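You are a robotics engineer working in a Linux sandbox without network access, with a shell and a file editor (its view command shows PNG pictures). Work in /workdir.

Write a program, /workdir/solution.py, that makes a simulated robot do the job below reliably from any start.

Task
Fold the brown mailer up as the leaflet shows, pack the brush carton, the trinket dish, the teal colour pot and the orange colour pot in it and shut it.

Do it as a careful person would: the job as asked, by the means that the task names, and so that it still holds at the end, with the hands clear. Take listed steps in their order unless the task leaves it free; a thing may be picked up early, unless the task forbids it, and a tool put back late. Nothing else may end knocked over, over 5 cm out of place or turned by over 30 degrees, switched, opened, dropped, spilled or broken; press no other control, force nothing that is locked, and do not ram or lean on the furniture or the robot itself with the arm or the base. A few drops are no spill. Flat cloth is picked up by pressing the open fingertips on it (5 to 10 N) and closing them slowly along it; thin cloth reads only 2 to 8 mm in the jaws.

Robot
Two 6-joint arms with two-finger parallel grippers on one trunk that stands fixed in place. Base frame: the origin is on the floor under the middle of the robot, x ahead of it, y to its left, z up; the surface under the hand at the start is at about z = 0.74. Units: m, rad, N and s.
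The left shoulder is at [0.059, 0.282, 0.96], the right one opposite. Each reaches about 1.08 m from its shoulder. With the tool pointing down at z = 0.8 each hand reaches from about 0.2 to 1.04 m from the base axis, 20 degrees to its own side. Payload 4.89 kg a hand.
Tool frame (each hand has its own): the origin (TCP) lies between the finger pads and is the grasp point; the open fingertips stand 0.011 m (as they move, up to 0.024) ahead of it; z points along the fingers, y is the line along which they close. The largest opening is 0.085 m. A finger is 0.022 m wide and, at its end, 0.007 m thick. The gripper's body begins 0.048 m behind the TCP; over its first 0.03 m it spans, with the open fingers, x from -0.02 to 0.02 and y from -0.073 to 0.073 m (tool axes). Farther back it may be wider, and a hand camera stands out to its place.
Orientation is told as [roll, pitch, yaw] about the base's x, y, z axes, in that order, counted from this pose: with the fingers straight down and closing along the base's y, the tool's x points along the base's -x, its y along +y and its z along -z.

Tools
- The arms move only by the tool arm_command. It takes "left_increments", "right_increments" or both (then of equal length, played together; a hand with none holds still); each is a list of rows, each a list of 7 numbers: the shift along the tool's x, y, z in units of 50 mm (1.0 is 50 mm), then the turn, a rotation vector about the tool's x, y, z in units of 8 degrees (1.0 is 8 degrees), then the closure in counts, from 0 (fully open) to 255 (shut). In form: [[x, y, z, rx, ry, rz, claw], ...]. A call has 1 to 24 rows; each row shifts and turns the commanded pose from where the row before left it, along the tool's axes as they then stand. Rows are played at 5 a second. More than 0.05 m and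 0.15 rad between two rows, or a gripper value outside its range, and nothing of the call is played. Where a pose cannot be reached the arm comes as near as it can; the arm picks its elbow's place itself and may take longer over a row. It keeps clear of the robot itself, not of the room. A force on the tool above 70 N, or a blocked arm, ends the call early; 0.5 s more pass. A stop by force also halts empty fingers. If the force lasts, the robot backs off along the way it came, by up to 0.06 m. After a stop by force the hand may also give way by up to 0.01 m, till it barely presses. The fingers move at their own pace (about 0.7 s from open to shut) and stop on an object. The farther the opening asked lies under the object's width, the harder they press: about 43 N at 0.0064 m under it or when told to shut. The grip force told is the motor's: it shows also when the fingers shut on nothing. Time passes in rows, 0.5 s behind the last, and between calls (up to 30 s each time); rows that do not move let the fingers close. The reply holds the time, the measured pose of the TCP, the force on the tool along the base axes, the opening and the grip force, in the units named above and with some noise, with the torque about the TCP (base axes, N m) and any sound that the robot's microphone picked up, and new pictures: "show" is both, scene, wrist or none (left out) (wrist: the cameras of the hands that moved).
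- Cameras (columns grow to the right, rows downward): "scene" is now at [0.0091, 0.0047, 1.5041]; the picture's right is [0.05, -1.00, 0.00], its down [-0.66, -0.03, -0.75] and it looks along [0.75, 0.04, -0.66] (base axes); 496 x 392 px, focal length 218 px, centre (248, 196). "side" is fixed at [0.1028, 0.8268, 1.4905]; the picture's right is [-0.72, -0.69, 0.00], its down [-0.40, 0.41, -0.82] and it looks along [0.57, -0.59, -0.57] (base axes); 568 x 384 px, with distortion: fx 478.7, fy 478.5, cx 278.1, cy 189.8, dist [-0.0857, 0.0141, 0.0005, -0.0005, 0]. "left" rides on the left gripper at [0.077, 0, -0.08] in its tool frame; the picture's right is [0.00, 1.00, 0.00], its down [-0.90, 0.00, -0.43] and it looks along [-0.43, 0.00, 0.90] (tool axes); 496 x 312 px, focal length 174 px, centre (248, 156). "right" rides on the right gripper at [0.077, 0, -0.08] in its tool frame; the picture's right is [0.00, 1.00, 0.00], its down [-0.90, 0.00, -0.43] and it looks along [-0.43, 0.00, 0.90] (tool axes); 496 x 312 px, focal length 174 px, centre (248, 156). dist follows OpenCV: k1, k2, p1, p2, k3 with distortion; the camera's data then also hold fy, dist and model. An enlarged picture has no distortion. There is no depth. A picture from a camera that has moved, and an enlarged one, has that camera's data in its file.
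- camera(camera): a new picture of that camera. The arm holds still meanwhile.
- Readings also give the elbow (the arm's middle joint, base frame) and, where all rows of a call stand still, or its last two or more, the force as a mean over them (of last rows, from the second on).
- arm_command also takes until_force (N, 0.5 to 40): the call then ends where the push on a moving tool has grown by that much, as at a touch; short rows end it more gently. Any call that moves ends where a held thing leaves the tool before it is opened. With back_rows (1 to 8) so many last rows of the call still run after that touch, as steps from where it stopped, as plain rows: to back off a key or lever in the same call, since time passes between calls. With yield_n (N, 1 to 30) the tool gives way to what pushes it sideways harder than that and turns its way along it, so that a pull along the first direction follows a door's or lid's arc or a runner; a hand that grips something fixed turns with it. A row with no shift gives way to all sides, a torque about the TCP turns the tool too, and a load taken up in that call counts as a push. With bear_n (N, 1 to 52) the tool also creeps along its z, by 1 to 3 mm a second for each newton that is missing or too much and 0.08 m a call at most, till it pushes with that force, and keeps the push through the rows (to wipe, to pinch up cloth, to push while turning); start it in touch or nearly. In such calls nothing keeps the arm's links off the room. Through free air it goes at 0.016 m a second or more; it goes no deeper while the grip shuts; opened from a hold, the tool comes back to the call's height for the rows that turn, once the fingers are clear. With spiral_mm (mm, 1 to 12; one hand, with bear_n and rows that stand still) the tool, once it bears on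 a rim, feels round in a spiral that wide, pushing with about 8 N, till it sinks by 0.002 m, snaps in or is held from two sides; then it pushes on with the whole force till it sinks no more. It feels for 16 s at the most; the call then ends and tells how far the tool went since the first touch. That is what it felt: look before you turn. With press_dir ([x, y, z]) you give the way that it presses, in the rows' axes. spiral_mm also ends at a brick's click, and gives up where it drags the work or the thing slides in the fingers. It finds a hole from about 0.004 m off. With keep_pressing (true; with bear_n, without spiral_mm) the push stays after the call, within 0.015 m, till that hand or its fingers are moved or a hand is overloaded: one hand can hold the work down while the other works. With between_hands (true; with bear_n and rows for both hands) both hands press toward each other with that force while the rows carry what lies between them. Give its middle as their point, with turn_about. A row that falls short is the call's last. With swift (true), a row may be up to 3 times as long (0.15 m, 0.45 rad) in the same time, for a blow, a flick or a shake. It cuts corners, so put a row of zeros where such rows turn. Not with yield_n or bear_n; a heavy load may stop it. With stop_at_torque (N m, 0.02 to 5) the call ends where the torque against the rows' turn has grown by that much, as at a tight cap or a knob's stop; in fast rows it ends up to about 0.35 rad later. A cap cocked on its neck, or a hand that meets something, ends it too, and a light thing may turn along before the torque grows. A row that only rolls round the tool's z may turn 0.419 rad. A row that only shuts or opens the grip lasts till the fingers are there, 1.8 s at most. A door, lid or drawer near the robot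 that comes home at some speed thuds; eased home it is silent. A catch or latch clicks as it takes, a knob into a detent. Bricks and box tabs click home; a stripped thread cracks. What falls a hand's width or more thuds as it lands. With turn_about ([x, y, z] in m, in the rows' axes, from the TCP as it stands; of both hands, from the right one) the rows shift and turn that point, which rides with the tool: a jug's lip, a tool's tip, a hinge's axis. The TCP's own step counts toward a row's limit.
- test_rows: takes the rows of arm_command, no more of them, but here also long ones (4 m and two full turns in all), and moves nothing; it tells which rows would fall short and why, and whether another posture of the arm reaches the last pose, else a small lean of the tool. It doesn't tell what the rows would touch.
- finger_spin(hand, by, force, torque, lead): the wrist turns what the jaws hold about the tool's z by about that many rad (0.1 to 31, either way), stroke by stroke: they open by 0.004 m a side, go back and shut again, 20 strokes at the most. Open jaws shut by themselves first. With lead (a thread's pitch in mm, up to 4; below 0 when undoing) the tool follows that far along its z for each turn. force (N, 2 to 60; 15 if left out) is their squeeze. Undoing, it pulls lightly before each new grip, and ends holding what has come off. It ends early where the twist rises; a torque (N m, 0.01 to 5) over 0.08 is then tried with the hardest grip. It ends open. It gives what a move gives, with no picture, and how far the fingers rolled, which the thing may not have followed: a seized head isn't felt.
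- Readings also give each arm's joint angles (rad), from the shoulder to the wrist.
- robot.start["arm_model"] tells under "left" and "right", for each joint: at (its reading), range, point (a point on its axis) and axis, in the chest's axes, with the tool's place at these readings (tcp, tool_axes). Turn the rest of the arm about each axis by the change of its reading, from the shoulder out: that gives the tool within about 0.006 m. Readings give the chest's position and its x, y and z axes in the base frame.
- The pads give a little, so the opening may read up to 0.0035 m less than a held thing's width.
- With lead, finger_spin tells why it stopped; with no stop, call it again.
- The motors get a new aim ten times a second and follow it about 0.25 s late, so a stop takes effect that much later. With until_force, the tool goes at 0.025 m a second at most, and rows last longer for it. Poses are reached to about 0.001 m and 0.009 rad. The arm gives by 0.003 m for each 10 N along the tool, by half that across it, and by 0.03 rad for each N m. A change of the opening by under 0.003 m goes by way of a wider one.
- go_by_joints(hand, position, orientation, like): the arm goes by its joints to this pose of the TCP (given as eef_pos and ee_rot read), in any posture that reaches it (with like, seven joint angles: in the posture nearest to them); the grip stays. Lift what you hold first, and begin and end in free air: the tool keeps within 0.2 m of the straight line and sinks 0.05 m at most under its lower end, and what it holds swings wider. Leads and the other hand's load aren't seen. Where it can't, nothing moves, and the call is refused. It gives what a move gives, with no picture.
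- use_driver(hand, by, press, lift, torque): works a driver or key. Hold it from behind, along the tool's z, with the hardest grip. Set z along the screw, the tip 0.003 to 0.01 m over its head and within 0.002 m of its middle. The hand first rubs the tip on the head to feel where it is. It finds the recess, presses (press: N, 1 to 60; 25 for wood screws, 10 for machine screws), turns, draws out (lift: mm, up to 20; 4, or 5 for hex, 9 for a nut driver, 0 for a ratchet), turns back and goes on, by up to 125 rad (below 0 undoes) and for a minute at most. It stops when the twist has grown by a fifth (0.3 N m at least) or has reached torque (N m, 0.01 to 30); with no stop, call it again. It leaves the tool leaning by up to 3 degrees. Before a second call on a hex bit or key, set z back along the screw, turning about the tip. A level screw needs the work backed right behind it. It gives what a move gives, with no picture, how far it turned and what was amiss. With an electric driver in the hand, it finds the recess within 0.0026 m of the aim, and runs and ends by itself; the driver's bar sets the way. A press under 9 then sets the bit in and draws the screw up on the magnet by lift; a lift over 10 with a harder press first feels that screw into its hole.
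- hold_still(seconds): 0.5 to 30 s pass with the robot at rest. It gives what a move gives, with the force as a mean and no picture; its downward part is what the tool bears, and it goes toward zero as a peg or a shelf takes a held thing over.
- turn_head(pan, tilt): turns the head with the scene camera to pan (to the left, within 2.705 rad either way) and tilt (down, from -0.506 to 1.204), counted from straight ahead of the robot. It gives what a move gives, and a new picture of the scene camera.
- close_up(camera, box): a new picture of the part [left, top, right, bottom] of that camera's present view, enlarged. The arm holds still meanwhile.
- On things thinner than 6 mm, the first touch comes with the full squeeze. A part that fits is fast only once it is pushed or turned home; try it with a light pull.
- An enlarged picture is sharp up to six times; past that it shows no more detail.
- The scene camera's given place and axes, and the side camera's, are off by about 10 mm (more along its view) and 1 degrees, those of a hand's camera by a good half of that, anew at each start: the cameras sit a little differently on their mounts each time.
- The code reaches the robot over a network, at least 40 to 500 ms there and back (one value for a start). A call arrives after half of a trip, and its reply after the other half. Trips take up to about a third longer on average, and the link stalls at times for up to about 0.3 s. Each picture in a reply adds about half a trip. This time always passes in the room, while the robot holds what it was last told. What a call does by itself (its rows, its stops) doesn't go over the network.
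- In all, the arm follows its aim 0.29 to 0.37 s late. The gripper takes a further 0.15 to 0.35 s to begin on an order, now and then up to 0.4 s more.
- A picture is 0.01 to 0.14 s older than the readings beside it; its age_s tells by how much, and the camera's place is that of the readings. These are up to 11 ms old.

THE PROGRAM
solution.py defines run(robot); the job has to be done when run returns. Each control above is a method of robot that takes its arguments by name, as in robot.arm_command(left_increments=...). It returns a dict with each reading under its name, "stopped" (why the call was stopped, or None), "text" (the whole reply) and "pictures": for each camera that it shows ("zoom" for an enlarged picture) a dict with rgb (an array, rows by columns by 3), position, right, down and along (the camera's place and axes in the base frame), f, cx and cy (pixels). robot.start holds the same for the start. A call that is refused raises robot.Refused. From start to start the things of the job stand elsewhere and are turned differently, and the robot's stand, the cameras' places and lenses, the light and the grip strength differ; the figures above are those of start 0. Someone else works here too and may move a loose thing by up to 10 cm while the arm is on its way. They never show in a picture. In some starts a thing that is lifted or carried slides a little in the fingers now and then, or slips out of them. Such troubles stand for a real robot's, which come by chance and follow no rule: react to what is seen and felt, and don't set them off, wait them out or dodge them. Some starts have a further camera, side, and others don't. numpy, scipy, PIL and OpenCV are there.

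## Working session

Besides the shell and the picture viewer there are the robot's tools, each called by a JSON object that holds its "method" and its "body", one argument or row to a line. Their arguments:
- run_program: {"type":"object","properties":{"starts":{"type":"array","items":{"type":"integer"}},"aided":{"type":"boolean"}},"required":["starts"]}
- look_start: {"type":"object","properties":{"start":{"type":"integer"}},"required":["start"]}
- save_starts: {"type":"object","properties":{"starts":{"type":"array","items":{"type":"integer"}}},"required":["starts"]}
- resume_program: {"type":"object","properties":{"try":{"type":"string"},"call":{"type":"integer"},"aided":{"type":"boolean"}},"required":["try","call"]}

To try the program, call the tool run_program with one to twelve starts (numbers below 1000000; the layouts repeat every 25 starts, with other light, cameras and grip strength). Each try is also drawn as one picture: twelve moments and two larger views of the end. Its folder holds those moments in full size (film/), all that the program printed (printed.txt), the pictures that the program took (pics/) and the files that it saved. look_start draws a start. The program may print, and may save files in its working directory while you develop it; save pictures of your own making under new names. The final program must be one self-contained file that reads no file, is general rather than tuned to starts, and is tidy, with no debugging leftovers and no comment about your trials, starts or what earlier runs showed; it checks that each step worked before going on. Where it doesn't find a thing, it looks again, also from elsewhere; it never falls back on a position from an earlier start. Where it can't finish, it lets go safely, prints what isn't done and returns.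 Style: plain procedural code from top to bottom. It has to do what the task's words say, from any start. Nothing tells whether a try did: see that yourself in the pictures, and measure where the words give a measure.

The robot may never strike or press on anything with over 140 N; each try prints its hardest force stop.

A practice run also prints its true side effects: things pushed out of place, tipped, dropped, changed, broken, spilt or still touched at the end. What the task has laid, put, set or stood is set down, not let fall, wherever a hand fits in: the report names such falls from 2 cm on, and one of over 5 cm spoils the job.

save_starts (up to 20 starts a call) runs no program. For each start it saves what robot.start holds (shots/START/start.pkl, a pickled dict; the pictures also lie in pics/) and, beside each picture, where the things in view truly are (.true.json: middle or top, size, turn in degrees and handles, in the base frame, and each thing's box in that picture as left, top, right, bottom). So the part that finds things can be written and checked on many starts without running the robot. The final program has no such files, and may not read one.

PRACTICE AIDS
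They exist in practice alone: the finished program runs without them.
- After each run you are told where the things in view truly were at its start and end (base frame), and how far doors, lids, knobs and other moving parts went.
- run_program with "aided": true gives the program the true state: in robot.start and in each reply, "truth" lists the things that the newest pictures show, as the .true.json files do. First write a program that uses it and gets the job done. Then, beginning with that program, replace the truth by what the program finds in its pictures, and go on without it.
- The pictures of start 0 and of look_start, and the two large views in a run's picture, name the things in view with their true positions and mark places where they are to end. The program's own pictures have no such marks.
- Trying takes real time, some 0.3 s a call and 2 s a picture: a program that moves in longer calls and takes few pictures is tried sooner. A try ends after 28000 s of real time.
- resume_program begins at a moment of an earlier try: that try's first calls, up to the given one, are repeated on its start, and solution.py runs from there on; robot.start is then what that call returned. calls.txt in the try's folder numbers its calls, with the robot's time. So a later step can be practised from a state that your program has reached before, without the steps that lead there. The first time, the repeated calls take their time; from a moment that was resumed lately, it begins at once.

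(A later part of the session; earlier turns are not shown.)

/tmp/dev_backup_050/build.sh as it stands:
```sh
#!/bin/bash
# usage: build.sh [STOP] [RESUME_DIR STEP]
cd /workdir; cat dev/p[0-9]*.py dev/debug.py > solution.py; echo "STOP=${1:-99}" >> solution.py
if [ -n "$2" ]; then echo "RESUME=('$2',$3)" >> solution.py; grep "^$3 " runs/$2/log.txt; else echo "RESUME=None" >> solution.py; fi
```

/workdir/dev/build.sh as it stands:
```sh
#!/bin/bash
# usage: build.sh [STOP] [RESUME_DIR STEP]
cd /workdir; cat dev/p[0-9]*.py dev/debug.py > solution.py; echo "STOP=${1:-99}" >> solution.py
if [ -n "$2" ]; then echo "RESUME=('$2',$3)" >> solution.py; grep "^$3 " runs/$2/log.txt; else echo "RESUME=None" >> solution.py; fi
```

```bash
cd /workdir && cat dev/p5.py; cat dev/debug.py
```

```text
# ---------------------------------------------------------------- packing

# Each item is gripped this high over its underside, the wrist pitched toward the hand's camera. In the box it is tilted
# about its lower edge, so that the hand's knuckles stay clear of the nearest wall.
PACKING = {
    "teal pot": {"hand": "right", "grip": 10, "pitch": 15, "spot": (52, 21), "camera": -90, "tilt": 18, "toward": 180},
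    "orange pot": {"hand": "right", "grip": 10, "pitch": 15, "spot": (52, -21), "camera": -90, "tilt": 18, "toward": 180},
    "brush carton": {"hand": "left", "grip": 8, "pitch": 0, "spot": (21, 34), "camera": 0, "tilt": 24, "toward": -90},
    "trinket dish": {"hand": "left", "grip": 7, "pitch": 10, "spot": (18, -13), "camera": -90, "tilt": 0, "toward": 0}}


def pose_in_box(name):
    plan, half = PACKING[name], ITEMS[name]["size"][1] / 2
    hand, (u, v) = plan["hand"], plan["spot"]
    camera, toward = box_bearing(hand, plan["camera"]), box_bearing(hand, plan["toward"])
    tilt = turn(level(toward + 90), plan["tilt"])
    underside = box_point(SIDE[hand] * u, v, 3) + half * (level(toward) - tilt @ level(toward))
    return grip_pose(name, underside, tilt @ hand_axes(camera, plan["pitch"], camera), tilt @ Z)


def put_in(name):
    hand, (u, v) = PACKING[name]["hand"], PACKING[name]["spot"]
    grip = pick(name, True)
    camera = box_bearing(hand, PACKING[name]["camera"])
    carry(hand, grip_pose(name, box_point(SIDE[hand] * 235, 0, 35), hand_axes(camera, PACKING[name]["pitch"], camera)))
    observe()
    down = pose_in_box(name)
    above = box_point(SIDE[hand] * u / 2, min(v, 0) - 10, 108), down[1], grip[2]
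    move(hand, (box_point(SIDE[hand] * 175, -15, 108), down[1], grip[2]), above, opened(raised(down, 50), grip[2]), step=25)
    put_down(name, down)
    move(hand, opened(above, aim(hand)[2]), step=20)


def look_inside(hand, names):
    """The places of those of the named items that are in the box. One that shows from neither side may be lying askew."""
    places, views, middle = {}, [], state["box"][:2]
    for u, v in ((70, -28), (110, -65)):
        if len(places) < len(names):
            move(hand, at(hand, u, v, 130, 180, 20, 0))
            wait()
            views.append(look(hand))
        for name in names:
            place = None if name in places else spot_item(name, views[-1:], middle - (65, 130), middle + (65, 130))
            if place is not None and is_in_box(place) and all(distance(place, other) > 12 for other in places.values()):
                places[name] = place
    rest(hand)
    strays = [place for place in stray_patches(views[0], places) if abs(in_box_frame(place)[0]) < 68]
    for name in names:
        if name not in places and strays:
            strays.sort(key=lambda place: off_its_spot(name, place))
            places[name] = strays.pop(0)
    return places


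def pin_side_wall(hand):
    """Pins the box by the top of a side wall, beside the lid's way."""
    approach(lambda: {hand: [under_side(hand, 150, 100, 20)]})
    move(hand, under_side(hand, 88, 66, 20), step=15)
    trim_aim(hand)
    move(hand, under_side(hand, 88, 58, 20), under_side(hand, 87, 51, 20), step=2)
    bear_down(hand, 25)
    expect(15 < force(hand)[2] and tip_height(hand) > 46, "the box is not held down")


def slide_to_spot(name, place):
    """Drags an item in the box under a fingertip; a long one is squared up against the back wall."""
    def on_top(u, v, z):
        lean = np.array([-u / 6, -(v + 20) / 2.8])
        pose = at(hand, u, v, z, -90, np.linalg.norm(lean), bearing(lean))
        return raised(pose, tip_extent(pose[1], Z))

    hand, (length, width, _) = PACKING[name]["hand"], ITEMS[name]["size"]
    start, goal = in_box_frame(place) * (SIDE[hand], 1), np.add(PACKING[name]["spot"], (0, 8 * (length > width)))
    pin_side_wall(OTHER[hand])
    move(hand, at(hand, 150, -25, 150, -90), on_top(*start, 130), on_top(*start, 70))
    z = 62
    for u, v in np.linspace(start, goal, 2 + int(distance(start, goal) / 6)):
        move(hand, on_top(u, v, z), step=6)
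        while force(hand)[2] < 4 and z > 2:
            z -= 2
            move(hand, on_top(u, v, z))
    move(hand, on_top(*goal, z + 10), on_top(*goal, 130), at(hand, 150, -25, 150, -90))
    move(OTHER[hand], backed(aim(OTHER[hand]), 60))
    rest(*HANDS)


def draw_in(name, place):
    """Takes a long item that leans on a side wall between the fingers, draws it in and lays it flat."""
    def astride(u, z, lean, opening):
        return at(hand, u, v, z, camera, np.hypot(lean, 10), bearing((lean, -10)), opening)

    hand, width = PACKING[name]["hand"], ITEMS[name]["size"][1]
    u, v = in_box_frame(place) * (SIDE[hand], 1)
    camera = -SIDE[hand] * wrap(place[2] - box_bearing(hand, 0), 180)
    pin_side_wall(OTHER[hand])
    above = astride(u - 20, 140, -20, width + 22)
    move(hand, lane(hand, above), above)
    move(hand, astride(u, 26, -20, width + 22), step=15)
    set_jaws(hand, width - 8)
    expect(abs(jaws(hand) - width) < 4.5, f"the fingers have missed the {name}")
    move(hand, astride(24, 29, -20, width - 8), astride(24, 9, 15, width - 8), step=8, twist=5)
    set_jaws(hand, width + 15)
    move(hand, raised(aim(hand), 130))
    move(OTHER[hand], backed(aim(OTHER[hand]), 60))
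    rest(*HANDS)


def off_its_spot(name, place):
    """How far an item in the box, or an end of a long one, lies from where it belongs."""
    length, width, _ = ITEMS[name]["size"]
    offset = in_box_frame(place) * (SIDE[PACKING[name]["hand"]], 1) - PACKING[name]["spot"]
    return max(np.linalg.norm(offset), (length - width) * abs(unit(place[2] - state["box"][2])[0]) * 0.7)


def is_stowed(name):
    """Looks for an item in the box. If it has fallen in, it and any that it has shifted are slid to their spots."""
    names = [other for other in PACKING if other == name or other not in state["items"]]
    for tolerance in range(11, 21, 2):
        places = look_inside(PACKING[name]["hand"], names)
        astray = [other for other in names if other in places and off_its_spot(other, places[other]) > tolerance]
        if name not in places or not astray:
            return name in places
        stray, place = astray[-1], places[astray[-1]]
        if stray == "brush carton" and max(abs(in_box_frame(point)[0]) for point in footprint(stray, place)) > 102:
            draw_in(stray, place)
        else:
            slide_to_spot(stray, place)
        observe()
    raise Trouble("the things in the box do not lie in order")


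def lies_free(name):
    """Whether an item lies neither in the box nor close beside it."""
    return all((abs(in_box_frame(point)) > (105, 75)).any() for point in footprint(name, state["items"][name]))


def pack(name):
    """Puts an item in the box. If it slips and comes to lean on the outside, the box is drawn away from it."""
    hand = PACKING[name]["hand"]
    for _ in range(4):
        missing = survey(state["items"])
        observe()
        if name not in missing and lies_free(name):
            if choose_grip(name, state["items"][name], True) is None:
                clear_away(name)
                continue
            put_in(name)
        if is_stowed(name):
            slide_box(hand)
            del state["items"][name]
            return
        if is_home():
            slide_box(OTHER[hand], 55)
    raise Trouble(f"the {name} is not in the box")


# ---------------------------------------------------------------- shutting

def behind_wing(hand, angle, gap=0):
    return behind_flap(hand, (82.2, 62), 1, 36, 88, angle, 50, np.interp(angle, [0, 45, 90, 175], [25, 3, -10, -35]), gap)


def fold_wing(hand):
    """Turns a wing flat against the upright lid, so that it springs back to a little past square and will pass inside the wall."""
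    hold_front_wall(OTHER[hand])
    start, finish = behind_wing(hand, 0, 10), behind_wing(hand, 70, 8)
    move(hand, at(hand, 210, 40, 150, -90, 40, 10), backed(start, 40), start)
    move(hand, *[behind_wing(hand, angle) for angle in np.linspace(0, 178, 22)])
    wait(3)
    move(hand, *[behind_wing(hand, angle) for angle in np.linspace(178, 80, 7)], finish, backed(finish, 60))
    release_front_wall(OTHER[hand])
    rest(*HANDS)
    observe({f"{hand} wing": 95, "lid": state["folds"]["lid"]})
    expect(state["folds"][f"{hand} wing"] > 75, f"the {hand} wing has not turned in")


def lid_edge(lid):
    """(v, z) of the crease between the lid and its tuck flap."""
    return swung((59.8, 55.3), 109.4, 90 + lid)


def on_tuck_flap(lid, tuck, opening=0, radius=22):
    return opened(at("right", 35, *swung(lid_edge(lid), radius, 90 + lid + tuck), 0, lid + tuck, -90), opening)


def pulling_lid(lid, down, lean, opening, gap=0):
    """The far right fingertip on the back of the lid, so far down from its edge."""
    far = swung(lid_edge(lid), down, lid - 90) + unit(lid) * (1 + gap)
    return at("right", 0, *swung(far, -opening / 2, lean), 0, lean, -90, opening)


def astride_lid(lid, tuck, down_flap, down_lid):
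    """One right fingertip outside the tuck flap and the other on the lid, each so far from the crease between them."""
    span = down_lid * unit(lid - 90) + unit(lid) - down_flap * unit(90 + lid + tuck) - unit(lid + tuck)
    return pulling_lid(lid, down_lid, bearing(span), np.linalg.norm(span))


def fold_tuck_flap():
    get_set("lid")
    hold_front_wall("left")
    above = at("right", 170, 20, 260, 0, 10, 0)
    move("right", above, at("right", 35, 50, 270, opening=40), on_tuck_flap(-4, 4, 40, 85), on_tuck_flap(-4, 4, 40))
    set_jaws("right", 0)
    expect(1 < jaws("right") < 6, "the fingers have missed the tuck flap")
    move("right", *[on_tuck_flap(np.interp(angle, [0, 105], [-4, -14]), angle) for angle in np.linspace(5, 105, 15)])
    wait(1)
    move("right", *[on_tuck_flap(np.interp(angle, [55, 105], [-4, -14]), angle) for angle in np.linspace(98, 57, 7)])
    set_jaws("right", 40)
    move("right", on_tuck_flap(-4, 57, 40, 80), above)
    release_front_wall("left")
    rest(*HANDS)
    observe({"tuck flap": 55, "lid": 0})
    expect(state["folds"]["tuck flap"] > 35, "the tuck flap has not turned in")


def shut_lid():
    """One finger pulls the lid down; half way the other takes the tuck flap and keeps it turned in till it is behind the front wall."""
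    rest(*HANDS)
    observe({"lid": state["folds"]["lid"]})
    pin_side_wall("left")
    lid = state["folds"]["lid"]
    start = pulling_lid(lid, 20, np.interp(lid, [10, 40], [0, -20]), 75, 12)
    above = raised(start, TABLE_Z + 240 - start[0][2]), at("right", 170, 0, 230, -45, opening=75)
    move("right", *above[::-1], raised(start, 50))
    trim_aim("right")
    move("right", start, step=15)
    move("right", *[pulling_lid(angle, 20, np.interp(angle, [10, 40], [0, -20]), 72) for angle in np.linspace(min(lid, 40), 48, 7)], step=10)
    move("right", pulling_lid(48, 20, -20, 50), step=4)
    for stage in ((50, 78, 32, 28), (53, 96, 31, 40), (60, 100, 29, 39), (66, 100, 27, 38), (71, 98, 24, 36), (76, 96, 19, 34), (80, 94, 13, 32)):
        move("right", astride_lid(*stage), step=8)
    set_jaws("right", 70)
    move("right", opened(at("right", 0, -50, 200), 70), above[1])
    move("left", backed(aim("left"), 60))
    rest(*HANDS)
    state["folds"]["tuck flap"] = 92
    observe({"back wall": 90, "lid": 74})
    expect(state["folds"]["lid"] > 66, "the tuck flap has not gone in")


def press_lid():
    approach(lambda: {"right": [at("right", 0, -35, 125, -45)]})
    trim_aim("right")
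    move("right", at("right", 0, -35, 95, -45), at("right", 0, -35, 56, -45), step=5)
    wait(3)
    move("right", at("right", 0, -35, 125, -45), step=10)
    rest("right")
    observe({"lid": 90})
    expect(is_near("lid", 90, 5), "the lid does not stay shut")


# ---------------------------------------------------------------- the job

def begin(robot):
    state.update(robot=robot, clicks=0, carried=None, slipped={}, seats={}, folds={}, items={}, box=np.array([800.0, 0, 0]), edge=0)
    state["mounts"] = {camera: np.zeros(6) for camera in ("scene",) + HANDS}
    state["head view"] = as_view(robot.start["pictures"]["scene"], "scene")
    note(robot.start)
    state["aim"] = {hand: measured(hand) for hand in HANDS}
    state["readings since stop"] = dict.fromkeys(HANDS, 1000)
    chest = np.array(robot.start["chest position"])
    state["shoulders"] = {hand: (chest + robot.start["arm_model"][hand]["point"][0]) * 1000 for hand in HANDS}


def put_back():
    """Takes an item that is still held back to where it was picked up."""
    if state["carried"]:
        (name, grip), state["carried"] = state["carried"], None
        hand = PACKING[name]["hand"]
        if jaws(hand) > grip[2] + 3:
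            high = raised(aim(hand), max(0, TABLE_Z + 110 - aim(hand)[0][2]))
            move(hand, high, lane(hand, high), lane(hand, raised(grip, 60)), raised(grip, 60), step=25)
            put_down(name, grip)
        else:
            state["slipped"][name] = aim(hand)[0]


def withdraw(hand):
    """Opens a hand that holds something, backs it out along its fingers and takes it up and to its own side."""
    if jaws(hand) > aim(hand)[2] + 1:
        set_jaws(hand, min(jaws(hand) + 22, OPEN))
    if aim(hand)[0][2] < TABLE_Z + 160:
        tries(move, hand, backed(aim(hand), 60))
        position, axes, opening = raised(aim(hand), max(0, TABLE_Z + 190 - aim(hand)[0][2]))
        tries(move, hand, (position + Y * SIDE[hand] * 50, axes, opening))
    move(hand, opened(aside(hand), aim(hand)[2]))


def let_go():
    """Brings the hands clear after a mishap."""
    tries(wait)
    tries(put_back)
    for hand in sorted(HANDS, key=lambda hand: -aim(hand)[0][2]):
        any(tries(withdraw, hand) for _ in range(3))


def tries(action, *arguments):
    """Gives whether an action has worked, and says why if not."""
    try:
        action(*arguments)
        return True
    except (Trouble, state["robot"].Refused) as trouble:
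        print(f"{action.__name__}: {trouble}")
        return False


def attempt(step, *arguments):
    """Does one step of the job, again if need be. Gives whether it has worked."""
    for _ in range(4):
        if tries(step, *arguments):
            return True
        let_go()
    return False


JOB = [(calibrate,), (take_stock,), (make_room,), (bring_home,), (raise_front_wall,), (fold_back_wall,),
       (fold_ears, "right"), (fold_ears, "left"), (fold_side, "left"), (fold_side, "right"), *[(pack, name) for name in PACKING],
       (fold_wing, "left"), (fold_wing, "right"), (fold_tuck_flap,), (shut_lid,), (press_lid,), (step_aside,)]


def run(robot):
    begin(robot)
    for done, task in enumerate(JOB):
        if not attempt(*task):
            print("Not done:", "; ".join(" ".join([step.__name__, *arguments]).replace("_", " ") for step, *arguments in JOB[done:]))
            return
    print("The mailer is folded, packed and shut.")


# ================= DEV ONLY
import pickle,sys,traceback,os
MAXFAIL=3
np.set_printoptions(precision=1,suppress=True,linewidth=200)
def SIDEBOX():
    import json; p=json.load(open(f"/workdir/runs/{RESUME[0]}/pics/000_side.json"))
    l=(box_point(0,10,80)/1000-np.array(p["position"]))@np.stack([p["right"],p["down"],p["along"]],axis=1); c=np.array([p["cx"],p["cy"]])+p["f"]*l[:2]/l[2]
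    return [max(0,c[0]-75),max(0,c[1]-70),c[0]+75,c[1]+60]
LIDWATCH=(); TRACE=(); SPLIT=(); WATCH=(); WATCH_AT=(130,0,30)
DBG={"calls":0,"truth":[],"t":0,"n":0}
def log(*a):
    with open("log.txt","a") as f: print(*a,file=f)
class Proxy:
    def __init__(s,r): s.r=r; s.start=r.start; s.Refused=r.Refused
    def __getattr__(s,n):
        def f(**k):
            DBG["calls"]+=1; r=getattr(s.r,n)(**k)
            if r.get("truth") and n=="close_up": DBG["truth"]=r["truth"]
            if r.get("truth") and n=="camera": DBG["hand truth"]=r["truth"]
            for t in r.get("truth") or []:
                if t["name"] in("colour pot","brush carton","trinket dish") and "centre" in t:
                    c=np.array(t["centre"])*1000; K=DBG.setdefault("known",{}).setdefault(t["name"],[])
                    if all(np.linalg.norm(c-q)>8 for q in K):
                        if len(K)>=1+(t["name"]=="colour pot") and not state["carried"] and abs(in_box_frame(c)).max()>90: log(f"   MM #{DBG['calls']} {t['name']} now at",c,{k:v for k,v in t.items() if k not in("name","centre","size","box")})
                        K.append(c)
            DBG["t"]=r.get("time_s",DBG["t"])
            odd=[l[:150] for l in r["text"].split("\n") if n=="arm_command" and any(w in l for w in ("reach","clear","short","heard","block"))]
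            if (odd or r.get("stopped")) and not (r.get("stopped") and "held thing" in r["stopped"] and not state["carried"] and "heard" not in r["text"] and "squeeze_side" in [x.name for x in traceback.extract_stack()]):
                fr=[x for x in traceback.extract_stack() if x.name not in("f","move","move_both","set_jaws","<genexpr>")][-1]
                log(f"   !! #{DBG['calls']} {fr.name}:{fr.lineno}",(r.get("stopped") or "")[:110],*odd)
            return r
        return f
def short(n): return "".join(w[0] for w in n.split()) if n!="lid" else n
def true_box():
    T={t["name"]:t for t in DBG["truth"]}
    if "brown mailer" not in T: return None,{}
    m=T["brown mailer"]; A=[(0,0)]; B=[m["centre"][:2]]
    for k,p in {"front wall":(0,-56),"back wall":(0,56),"left outer wall":(-90.8,0),"right outer wall":(90.8,0)}.items():
        if "brown mailer "+k in T: A.append(p); B.append(T["brown mailer "+k]["pivot"][:2])
    A=np.array(A)@[1,1j]; B=np.array(B)@[1000,1000j]; z=((B-B.mean())*np.conj(A-A.mean())).sum()+4000*np.exp(1j*np.radians(m["yaw"])); z/=abs(z); c=B.mean()-z*A.mean()
    return np.array([c.real,c.imag,np.degrees(np.angle(z))+90]),{k[13:].replace("lid wing","wing"):t["now"] for k,t in T.items() if k.startswith("brown mailer ") and "now" in t}
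_fit=fit_mailer
def fit_mailer(*a,**k): DBG["share"]=_fit(*a,**k); return DBG["share"]
_views=mailer_views
def mailer_views():
    V=_views(); DBG["views"]=V; return V
_observe=observe
def observe(expected=None):
    import copy; before=copy.deepcopy({k:state[k] for k in("box","folds","mounts","edge")})
    try: return _observe(expected)
    finally:
        b,a=true_box(); DBG["n"]+=1; fr=[x for x in traceback.extract_stack() if x.name not in("observe",)][-1]
        s=f"  o{DBG['n']} #{DBG['calls']} {fr.name[:12]} s{DBG['share']:.2f} {state['box']}"
        if b is not None: s+=f" e{wrap(state['box']-b)}"
        s+="".join(f" {short(n)}={state['folds'][n]:.0f}"+(f"/{a[n]:.0f}" if n in a else "") for n in expected or {})
        s+="".join(f" ({short(n)} {v:.0f})" for n,v in a.items() if n not in(expected or {}) and abs(v-state['folds'].get(n,0))>4)
        log(s); pickle.dump((before,expected,[{**v,"rgb":np.uint8(np.clip(v["rgb"]*160,0,255))} for v in DBG["views"]],b,a),open(f"obs{DBG['n']:02d}.pkl","wb"))
_mb=move_both
def move_both(ways,step=40,twist=8.4):
    fr=[x for x in traceback.extract_stack() if x.name not in("move","move_both","set_jaws")][-1]
    if fr.name in SPLIT and len(list(ways.values())[0])>1:
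        for p in list(ways.values())[0]: move_both({list(ways)[0]:[p]},step,twist)
        return
    _mb(ways,step,twist)
    if fr.name in WATCH:
        h=list(ways)[0]; c=box_point(SIDE[h]*WATCH_AT[0],*WATCH_AT[1:]); look_closely(c-(60,70,35),c+(60,70,35)); b,a=true_box()
        d=measured(h)[0]-aim(h)[0]; log(f"    {fr.name[:7]}:{fr.lineno} #{DBG['calls']} d{d} f{force(h)} w{jaws(h):.1f}/h{tip_height(h):.1f}",*[f"{short(n)}={v:.0f}" for n,v in a.items() if n[0]==h[0] and n!="lid" or n in("back wall","front wall","lid","tuck flap")])
    if fr.name in LIDWATCH:
        c=box_point(0,10,70); look_closely(c-(90,130,70),c+(90,130,120)); b,a=true_box()
        try: state["robot"].close_up(camera="side",box=[int(n) for n in SIDEBOX()])
        except Exception: pass
        log(f"    {fr.name[:7]}:{fr.lineno} #{DBG['calls']} {''.join(h[0] for h in ways)} box{wrap(b-state['box']) if b is not None else ''} R d{measured('right')[0]-aim('right')[0]} f{force('right')} w{jaws('right'):.1f}/{aim('right')[2]:.0f} L f{force('left')}",*[f"{short(n)}={v:.0f}" for n,v in a.items() if n in("back wall","front wall","lid","tuck flap","left wing","right wing")])
    if fr.name in TRACE and min(aim(h)[0][2] for h in ways)<772: log(f"    {fr.name[:8]}:{fr.lineno}",*[f"{h[0]} d{measured(h)[0]-aim(h)[0]} f{force(h)} l{np.hypot(*lean_and_yaw(aim(h)[1])[:2]):.0f}" for h in ways])
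_inside=look_inside
def truth_in():
    T=[(t["name"],np.array(t["centre"])*1000,t) for t in DBG.get("hand truth",[]) if "centre" in t and t["name"] in("colour pot","brush carton","trinket dish")]
    return " ".join(f"{short(n)}{np.append(in_box_frame(p),p[2]-740).round().astype(int)}"+(f"t{t.get('tilt')}" if t.get("tilt") else "")+(f"y{wrap(t['yaw']-state['box'][2]-90,180):.0f}" if n[0]=="b" else "") for n,p,t in T if abs(in_box_frame(p)).max()<260)
def look_inside(hand,names):
    P=_inside(hand,names); log("  in",*[f"{short(n)}{in_box_frame(p).round().astype(int)}" for n,p in P.items()],"|",truth_in()); return P
_stray=stray_patches
def stray_patches(view,places):
    P=_stray(view,places)
    if P: log("   SS stray",[in_box_frame(p).round() for p in P])
    return P
_slide=slide_to_spot
def slide_to_spot(name,place):
    log("   SS slide",name,f"#{DBG['calls']}"); _slide(name,place)
_draw=draw_in
def draw_in(name,place):
    log("   SS draw in",name,f"#{DBG['calls']}"); _draw(name,place)
DROP={}
_mb2=move_both
def move_both(ways,step=40,twist=8.4):
    st=[x.name for x in traceback.extract_stack() if x.name not in("move","move_both","set_jaws")]
    if st[-1]=="put_in" and state["carried"] and DROP.get(state["carried"][0]) and len(list(ways.values())[0])==3:
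        name=state["carried"][0]; u=DROP[name].pop(0); h=PACKING[name]["hand"]; S=in_steps(ways,step,twist)[h]
        S=in_steps({h:list(ways.values())[0][:2]},5,twist)[h]; k=min(range(len(S)),key=lambda k:abs(SIDE[h]*in_box_frame(S[k][0]+S[k][1][:,2]*20)[0]-u))
        _mb2({h:S[:k+1][::-4][::-1]},26,9); c,state["carried"]=state["carried"],None; set_jaws(h,ITEMS[name]["size"][1]+6); wait(); state["carried"]=c
        set_jaws(h,ITEMS[name]["size"][1]-8); look_closely((state["edge"],-350,740),(900,350,800)); DBG["hand truth"]=DBG["truth"]; log("   DD dropped",name,u,"|",truth_in()); raise Trouble("dropped")
    _mb2(ways,step,twist)
_check=check_aim
def check_aim(hand):
    DBG.setdefault("d",[]).append((hand[0],state["readings since stop"][hand],*(measured(hand)[0]-aim(hand)[0]).round(1))); _check(hand)
    with open("aim.txt","a") as f: print(DBG["calls"],*DBG["d"][-1],file=f)
_trim=trim_aim
def trim_aim(hand):
    a=aim(hand)[0]; m=measured(hand)[0]; _trim(hand); log("   trim",hand,m-a,aim(hand)[0]-a)
_park=park
def park(name):
    log("   PP park",name,state["items"][name]); _park(name)
_pick=pick
def pick(name,fp):
    g=_pick(name,fp); log("   pick",name,state["items"][name],f"cam {bearing(g[1][:,0]):.0f} z{g[0][2]-740:.0f} w{jaws(PACKING[name]['hand']):.1f}"); return g
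DU={}
def shifted(f):
    def g(hand):
        b=state["box"]; state["box"]=np.append(box_point(SIDE[hand]*DU.get(hand,0),0)[:2],b[2]); f(hand); state["box"]=b
    return g
press_ridge=shifted(press_ridge); stand_side=shifted(stand_side); lift_side=shifted(lift_side); close_side=shifted(close_side); squeeze_side=shifted(squeeze_side)
_expect=expect
def expect(c,m):
    if not c: log(f"   XX #{DBG['calls']}",m,[round(jaws(h),1) for h in HANDS],force("left"),force("right"))
    _expect(c,m)
def logged(step,k):
    def f(*a):
        log(f"{k} {step.__name__}{a or ''} #{DBG['calls']} t{DBG['t']:.0f}")
        pickle.dump(({k:v for k,v in state.items() if k!="robot"},DBG["calls"],DBG["n"]),open(f"state{k:02d}.pkl" if not os.path.exists(f"state{k:02d}.pkl") else f"state{k:02d}r.pkl","wb"))
        if k>=STOP: raise SystemExit
        try: return step(*a)
        except Trouble as t:
            log("   TT",t); DBG["fails"]=DBG.get("fails",0)+1
            if DBG["fails"]>MAXFAIL: print("TROUBLE",t); raise SystemExit
            raise
    f.__name__=step.__name__; return f
_run=run; _begin=begin
def run(robot):
    global begin,JOB
    JOB=[(logged(s[0],k),*s[1:]) for k,s in enumerate(JOB)]
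    if RESUME:
        def begin(r):
            s,DBG["calls"],DBG["n"]=pickle.load(open(f"/workdir/runs/{RESUME[0]}/state{RESUME[1]:02d}.pkl","rb")); state.update(s,robot=r); state["slipped"]={}
        JOB=JOB[RESUME[1]:]
    try: _run(Proxy(robot))
    except SystemExit: pass
    except Trouble as t: print("TROUBLE",t)
    log("end",DBG["t"])
```

```bash
cd /workdir && ls runs | grep 076; for s in 104 106 107 108 113 109 110; do echo "== $s"; awk '/^7 fold_ears/,/^9 fold_side/' runs/076_start$s/log.txt | cut -c1-220; done
```

```text
076_start102
076_start103
076_start104
076_start106
076_start107
076_start108
076_start109
076_start110
076_start112
076_start113
== 104
7 fold_ears('left',) #230 t341
  o24 #237 make_room s0.96 [659.9 -41.7   0.7] e[ 0.9 -0.7 -0.3]
  o25 #241 get_set s0.98 [659.4 -41.1   0.6] e[ 0.4  0.2 -0.2] lbe=-23 lfe=-13/-27
  o26 #245 approach s0.92 [659.3 -41.2   0.6] e[ 0.3  0.1 -0.1] (fw 86)
  o27 #261 fold_ears s0.96 [660.3 -41.2   0.6] e[ 0.3  0.1 -0.1] bw=86 fw=80 lbe=90 lfe=90/92
8 fold_side('left',) #261 t385
  o28 #268 make_room s0.99 [660.5 -41.4   0.7] e[ 0.5 -0.4 -0.3]
  o29 #272 get_set s0.96 [660.2 -41.3   0.7] e[0.2 0.1 0. ] low=0/0
  o30 #276 approach s0.92 [660.  -41.3   0.8] e[ 0.  -0.   0.1] (fw 86)
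  o31 #286 crease_side s0.88 [661.1 -42.8   0.6] e[ 0.1 -0.  -0.1] liw=15 (fw 86)
   XX #317 the tabs of the left wall have not clicked in [0.0, 0.2] [-0.5  0.3  0.1] [-0.6 -3.  27.1]
   TT the tabs of the left wall have not clicked in
8 fold_side('left',) #324 t489
  o32 #331 make_room s0.75 [660.5 -43.    0.6] e[-0.5 -0.   0.6]
  o33 #335 get_set s0.80 [660.4 -42.8   0.4] e[-0.2  0.2  0.2] low=68/46 (lwt 34) (liw 61)
  o34 #339 approach s0.69 [660.5 -43.1   0.6] e[-0.5 -0.5  0.3] (fw 85) (liw 61) (lwt 34)
   XX #370 the tabs of the left wall have not clicked in [0.0, 0.2] [0.5 0.2 0. ] [-3.4 -2.  27.4]
   TT the tabs of the left wall have not clicked in
8 fold_side('left',) #377 t569
  o35 #384 make_room s0.86 [662.  -44.4   0.5] e[-0.  -0.4  0.5]
  o36 #388 get_set s0.81 [661.9 -44.4   0.4] e[ 0.2 -0.1  0.1] low=114/52 (lwt 49) (liw 58)
  o37 #392 approach s0.66 [661.8 -44.5   0.5] e[-0.2 -0.2  0.2] (fw 86) (liw 58) (lwt 49)
   !! #406 close_side:1266 stopped in row 10 (left hand): the held thing left the tool; the commanded pose is now the measured one
   !! #419 lock_side:1286  heard: click, click
  o38 #426 fold_side s0.88 [664.  -42.9   0.2] e[ 0.7  0.1 -0. ] low=89/90 bw=86 lid=-0
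9 fold_side('right',) #426 t640
== 106
7 fold_ears('left',) #241 t350
  o24 #248 make_room s0.97 [706.7 -40.8   0.5] e[ 0.7  0.2 -0.5]
  o25 #252 get_set s0.97 [706.7 -40.6   0.5] e[0.4 0.1 0.1] lbe=-20 lfe=-15/-21
  o26 #256 approach s0.95 [706.9 -40.7   0.6] e[ 0.9 -0.1 -0.1]
  o27 #272 fold_ears s0.97 [706.8 -41.1   0.5] e[ 0.5 -0.1  0.1] bw=85 fw=80 lbe=96 lfe=90/92
8 fold_side('left',) #272 t398
  o28 #279 make_room s0.98 [707.1 -41.1   0.5] e[ 1.1 -0.1 -0.5]
  o29 #283 get_set s0.97 [707.  -40.9   0.6] e[0.7 0.1 0.2] low=1/-0
  o30 #287 approach s0.96 [706.8 -40.9   0.7] e[ 0.8 -0.1 -0. ] (fw 85)
  o31 #297 crease_side s0.91 [707.7 -42.    0.6] e[ 0.7 -0.2 -0. ] liw=19 (fw 85) (lbe 91)
   XX #329 the tabs of the left wall have not clicked in [0.2, 0.1] [-0.4 -0.4  0.5] [-0.6 -2.  24.1]
   TT the tabs of the left wall have not clicked in
8 fold_side('left',) #336 t510
  o32 #343 make_room s0.72 [707.1 -42.2   0.6] e[ 0.1 -0.2  0.6]
  o33 #347 get_set s0.79 [707.2 -41.9   0.5] e[ 0.2 -0.3  0. ] low=67/49 (lwt 34) (liw 63)
  o34 #351 approach s0.69 [707.5 -41.9   0.5] e[ 0.5 -0.2  0.2] (fw 85) (liw 63) (lwt 34)
   !! #376 lock_side:1286  heard: click, click
  o35 #383 fold_side s0.91 [709.4 -42.    0.4] e[ 0.4 -0.  -0.1] low=90/89 bw=85 lid=0
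9 fold_side('right',) #383 t583
== 107
7 fold_ears('left',) #230 t402
  o25 #237 make_room s0.98 [707.4 -29.9  -0.1] e[ 0.4  0.1 -0.1]
  o26 #241 get_set s0.98 [707.  -30.   -0.1] e[-0.  -0.1 -0.1] lbe=-22/-21 lfe=-18/-22
  o27 #245 approach s0.93 [707.2 -29.8  -0.1] e[ 0.2  0.3 -0.1]
  o28 #261 fold_ears s0.96 [707.5 -30.3  -0.1] e[ 0.5  0.  -0.1] bw=86 fw=81 lbe=94 lfe=90/93
8 fold_side('left',) #261 t458
  o29 #268 make_room s0.95 [707.6 -30.   -0.1] e[ 0.6  0.  -0.1]
  o30 #272 get_set s0.97 [707.4 -30.3   0. ] e[0.4 0.  0. ] low=1/0
  o31 #276 approach s0.94 [707.2 -30.4   0.1] e[ 0.3 -0.1 -0.1] (fw 85)
  o32 #286 crease_side s0.81 [707.9 -32.3   0.1] e[-0.1 -0.3  0.1] liw=15 (fw 85)
   XX #318 the tabs of the left wall have not clicked in [0.1, 0.0] [-0.6  0.  -1.1] [-0.4 -5.4 27.1]
   TT the tabs of the left wall have not clicked in
8 fold_side('left',) #325 t588
  o33 #332 make_room s0.77 [707.7 -31.4  -0.2] e[ 0.7  0.6 -0.2]
  o34 #336 get_set s0.82 [707.5 -31.5  -0.3] e[ 0.2  0.2 -0. ] low=121/49 (lwt 27) (liw 70)
  o35 #340 approach s0.73 [707.6 -31.5  -0.2] e[0.6 0.2 0.1] (fw 85) (liw 70) (lwt 27)
   !! #354 close_side:1266 stopped in row 10 (left hand): the held thing left the tool; the commanded pose is now the measured one
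   !! #367 lock_side:1286  heard: click, click
  o36 #374 fold_side s0.88 [708.6 -31.9  -0.1] e[-0.4  0.1 -0.1] low=90/90 bw=87 lid=-1
9 fold_side('right',) #374 t675
== 108
7 fold_ears('left',) #206 t306
  o21 #213 make_room s0.95 [658.    1.2   1.8] e[ 1.   0.2 -0.2]
  o22 #217 get_set s0.93 [657.8   1.    2. ] e[ 0.8 -0.3  0. ] lbe=-23 lfe=-14/-20 (rfe 95)
  o23 #221 approach s0.85 [657.7   1.3   1.9] e[ 0.6 -0.1  0.2] (rfe 95)
  o24 #237 fold_ears s0.91 [659.6   1.1   0.5] e[0.3 0.1 0.3] bw=83 fw=80 lbe=87 lfe=90/96 (lw 7) (rfe 95)
8 fold_side('left',) #237 t354
  o25 #244 make_room s0.95 [659.9   1.    0.4] e[0.9 0.  0.4]
  o26 #248 get_set s0.89 [659.3   0.8   0.5] e[ 0.3 -0.3  0.5] low=1/-0 (lw 7) (lfe 96) (rfe 95)
  o27 #252 approach s0.88 [659.6   0.9   0.6] e[0.5 0.2 0.2] (rfe 95) (lw 7) (lfe 96)
  o28 #262 crease_side s0.82 [660.4  -1.1   0.8] e[ 0.5 -0.3  0.2] liw=14 (rfe 95) (lfe 96)
   XX #294 the tabs of the left wall have not clicked in [0.0, 0.0] [-1.  -0.2 -0.6] [-0.6 -1.7 21.8]
   TT the tabs of the left wall have not clicked in
8 fold_side('left',) #301 t466
  o29 #314 make_room s0.08 [661.1  -1.8   0.4] e[ 1.1 -0.8  0.4]
  o30 #318 get_set s0.63 [660.7  -1.4   0.5] e[ 0.4 -0.1  0.2] low=121/53 (lwt 25) (lw 7) (liw 73) (lfe 96) (rfe 95)
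  o31 #328 approach s0.04 [661.4  -1.8   0.5] e[ 1.4 -0.5  0.1] (rfe 95) (fw 85) (lw 7) (liw 73) (lwt 25)
   !! #342 close_side:1266 stopped in row 10 (left hand): the held thing left the tool; the commanded pose is now the measured one
  o32 #368 fold_side s0.75 [662.9  -1.5   0.4] e[0.6 0.1 0.1] low=53/54 bw=89 lid=-3 (lw 7) (lwt 40) (liw 66) (rfe 95) (lfe 96)
   XX #368 the left wall does not stay upright [0.0, 0.0] [ 0.4 -0.3 -0.9] [-0.3  0.  -0.6]
   TT the left wall does not stay upright
8 fold_side('left',) #371 t561
  o33 #378 make_room s0.84 [662.8  -1.5   0.4] e[0.8 0.5 0.4]
  o34 #382 get_set s0.73 [662.6  -1.4   0.4] e[0.3 0.3 0.1] low=54/54 (lw 7) (lwt 40) (liw 66) (lfe 96) (rfe 95)
  o35 #392 approach s0.06 [662.8  -1.4   0.4] e[0.8 0.3 0.1] (fw 86) (rfe 95) (lw 7) (liw 66) (lwt 40)
   !! #418 lock_side:1286  heard: click, click
  o36 #425 fold_side s0.88 [664.6  -2.    0.4] e[1.  0.  0.1] low=90/90 bw=89 lid=-3 (lw 8) (rfe 94)
9 fold_side('right',) #425 t641
== 113
7 fold_ears('left',) #230 t379
  o25 #237 make_room s0.95 [659.2  -0.7   1.8] e[ 0.2  0.3 -0.2]
  o26 #241 get_set s0.94 [658.5  -0.4   1.7] e[-0.5  0.3 -0.2] lbe=-20 lfe=-16/-23 (rw 9) (rfe 96)
  o27 #245 approach s0.93 [658.9  -0.7   1.8] e[-0.   0.1 -0.2] (rw 9) (rfe 96)
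  o28 #261 fold_ears s0.95 [662.5  -1.7  -0. ] e[ 0.5  0.3 -0. ] bw=82 fw=81 lbe=85 lfe=90/96 (rw 9) (lw 4) (rfe 96)
8 fold_side('left',) #261 t431
  o29 #268 make_room s0.93 [662.8  -1.6  -0. ] e[ 0.8  0.4 -0. ]
  o30 #272 get_set s0.90 [662.   -1.8   0. ] e[-0.   0.3  0. ] low=1 (rw 9) (lw 4) (rfe 96) (lfe 96)
  o31 #276 approach s0.90 [662.   -1.8   0. ] e[0.  0.2 0. ] (rw 9) (rfe 96) (lw 4) (lfe 96)
  o32 #286 crease_side s0.89 [663.2  -2.4  -0. ] e[ 0.2 -0.3 -0. ] liw=18 (rfe 96) (lfe 96) (rw 9)
  o33 #326 fold_side s0.82 [664.6  -1.9  -0.3] e[ 0.6  0.1 -0.3] low=53/55 bw=89 lid=-4 (rw 9) (lw 4) (lwt 32) (liw 71) (rfe 96) (lfe 96)
   XX #326 the left wall does not stay upright [0.0, 0.0] [ 0.5  0.  -0.4] [-1.1 -0.6 -0.4]
   TT the left wall does not stay upright
8 fold_side('left',) #329 t559
  o34 #336 make_room s0.84 [664.4  -1.7  -0.2] e[ 0.4  0.3 -0.2]
  o35 #340 get_set s0.77 [664.2  -1.6  -0.3] e[ 0.2  0.4 -0.3] low=53/55 (rw 9) (lw 4) (lwt 32) (liw 71) (rfe 96) (lfe 96)
  o36 #344 approach s0.65 [664.3  -1.6  -0.3] e[ 0.3  0.4 -0.3] (lid 1) (rw 9) (fw 86) (rfe 96) (lw 4) (liw 71) (lwt 32)
   !! #358 close_side:1266 stopped in row 10 (left hand): the held thing left the tool; the commanded pose is now the measured one
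   !! #364 squeeze_side:1275  heard: click, click
  o37 #377 fold_side s0.87 [665.1  -2.8  -0.4] e[ 0.5  0.2 -0.2] low=89/90 bw=89 lid=-3 (rw 9) (lw 4) (rfe 96)
9 fold_side('right',) #377 t640
== 109
7 fold_ears('left',) #216 t326
  o22 #223 make_room s0.98 [656.4  -1.4   0.6] e[ 0.4 -0.4 -0.4]
  o23 #227 get_set s0.96 [656.2  -1.1   0.5] e[ 0.2 -0.1 -0.2] lbe=-20 lfe=-8/-22
  o24 #231 approach s0.93 [656.2  -0.7   0.6] e[ 0.3  0.3 -0.3] (fw 85)
  o25 #247 fold_ears s0.95 [656.5  -1.    0.6] e[ 0.5  0.3 -0.1] bw=81 fw=79 lbe=91 lfe=90/91
8 fold_side('left',) #247 t374
  o26 #254 make_room s0.98 [656.4  -1.7   0.7] e[ 0.4 -0.7 -0.3]
  o27 #258 get_set s0.96 [656.6  -1.6   0.7] e[ 0.6 -0.3 -0. ] low=1/0
  o28 #262 approach s0.93 [656.5  -1.4   0.7] e[ 0.5 -0.1  0. ] (fw 85)
  o29 #272 crease_side s0.91 [656.9  -1.7   0.6] e[-0.  -0.4 -0. ] liw=14 (fw 85)
   !! #300 bear_down:1022  heard: click, click
  o30 #308 fold_side s0.92 [657.8  -2.1   0.6] e[ 0.8 -0.1 -0.2] low=89/89 bw=85 lid=-1
9 fold_side('right',) #308 t479
== 110
7 fold_ears('left',) #207 t287
  o21 #214 make_room s0.99 [709.3  32.    0.7] e[ 0.3 -0.  -0.3] (lfe -22)
  o22 #218 get_set s0.98 [708.9  32.    0.7] e[-0.1 -0.  -0. ] lbe=-21 lfe=-17/-22
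  o23 #222 approach s0.91 [708.8  32.    0.7] e[-0.1  0.1 -0.2]
  o24 #238 fold_ears s0.97 [709.1  31.4   0.8] e[ 0.1 -0.2  0.1] bw=85 fw=80 lbe=91 lfe=90/90
8 fold_side('left',) #238 t333
  o25 #245 make_room s0.98 [709.5  31.5   0.8] e[ 0.5 -0.5 -0.2]
  o26 #249 get_set s0.98 [709.1  31.5   0.8] e[ 0.1 -0.2  0.1] low=0/-0
  o27 #253 approach s0.93 [709.1  31.6   0.9] e[ 0.1 -0.1  0.2] (fw 85)
  o28 #263 crease_side s0.89 [709.8  31.    0.9] e[-0.1  0.   0. ] liw=17 (fw 85)
   !! #290 lock_side:1286  heard: click, click
  o29 #297 fold_side s0.93 [710.8  31.7   0.9] e[ 0.5 -0.3 -0.1] low=89/90 bw=86 lid=1
9 fold_side('right',) #297 t429
```

```bash
cd /workdir && cat dev/tr.py; ls runs/076_start104 | head -30; cat runs/076_start104/aim.txt | head -60
```

```text
import sys,re
for l in open(f'/workdir/runs/{sys.argv[1]}/log.txt'):
    l=l.rstrip()
    if l.startswith('    '):
        a=dict(re.findall(r'(\w+)=(\S+)',l)); f=re.search(r'f\[(.*?)\]',l).group(1).split(); d=re.search(r'd\[(.*?)\]',l).group(1).split()
        g=lambda *k:next((a[x] for x in k if x in a),'-')
        print(l.split()[0][:3]+l.split()[0][-3:],'dz',d[2],'f',f[1],f[2],re.search(r' w\S+',l).group(0),'/'.join([g('low','row'),g('lwt','rwt'),g('liw','riw')]),g('bw'))
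    else: print(l[:110])
aim.txt
calls.txt
film
film.png
log.txt
obs01.pkl
obs02.pkl
obs03.pkl
obs04.pkl
obs05.pkl
obs06.pkl
obs07.pkl
obs08.pkl
obs09.pkl
obs10.pkl
obs11.pkl
obs12.pkl
obs13.pkl
obs14.pkl
obs15.pkl
obs16.pkl
obs17.pkl
obs18.pkl
obs19.pkl
obs20.pkl
obs21.pkl
obs22.pkl
obs23.pkl
obs24.pkl
obs25.pkl
103 l 1000 -1.0 -0.6 1.7
103 r 1000 -0.1 -0.7 0.2
123 l 1001 -0.9 -0.8 -0.1
123 r 1001 -0.2 0.6 -1.2
149 r 1002 -1.1 0.4 -0.3
164 l 1002 -0.2 -0.7 0.7
164 r 1003 -0.3 0.3 -0.5
178 l 1003 -1.0 -2.4 -1.2
178 r 1004 1.0 0.0 1.1
196 l 1004 -0.0 -1.7 -0.2
196 r 1005 1.2 -1.2 -0.6
207 l 1005 -1.0 -0.4 -0.0
207 r 1006 2.4 0.2 1.0
225 r 1007 -0.3 0.4 1.5
227 l 1006 0.3 -1.2 -0.0
238 l 1007 -1.5 -3.2 0.4
238 r 1008 -0.1 -0.6 -0.0
256 l 1008 -1.3 -1.0 0.5
258 r 1009 1.6 0.1 3.1
269 l 1009 -1.9 -0.2 0.9
269 r 1010 -0.0 0.6 1.0
283 l 1010 -1.5 -1.4 1.4
332 l 1011 -2.5 -1.3 0.5
332 r 1011 0.1 0.5 2.3
385 l 1012 -1.7 -0.3 4.0
385 r 1012 0.0 -2.8 1.4
421 l 0 -1.3 -1.3 0.5
423 r 0 -2.9 -0.7 -0.2
434 l 1 -0.5 1.0 0.4
434 r 1 2.0 0.5 -0.0
448 r 2 1.5 1.2 -0.7
480 r 0 0.4 0.2 -0.1
482 l 0 0.2 -0.6 -1.9
511 r 1 -0.5 -0.1 0.7
537 r 2 -1.3 0.2 2.1
567 l 1 1.0 0.2 1.0
605 l 2 -0.7 0.2 1.0
618 l 3 0.7 1.2 0.4
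618 r 3 -0.4 -0.4 0.4
634 l 4 -1.2 1.0 0.1
634 r 4 -1.4 -1.1 -0.4
645 l 5 0.0 1.2 -1.3
645 r 5 -1.3 -1.4 -1.0
664 l 6 -0.2 0.5 1.3
664 r 6 -0.2 0.1 0.5
668 l 7 -0.2 0.3 1.1
668 r 7 -0.3 -0.0 -0.5
695 l 8 -0.3 -0.5 -0.4
695 r 8 1.2 1.2 -1.4
707 r 9 -1.1 -0.7 1.0
```

```bash
cd /workdir && ls -d dev_bak* ; for d in dev_bak*; do echo $d; diff <(sed -n '/^def crease_side/,$p' $d/p4.py) <(sed -n '/^def crease_side/,$p' dev/p4.py) | wc -l; done; sh dev/build.sh 9; echo "WATCH=('stand_side','press_ridge','close_side','squeeze_side','lock_side'); MAXFAIL=0" >> solution.py
```

```text
dev_bak_076
dev_bak_076
0
```

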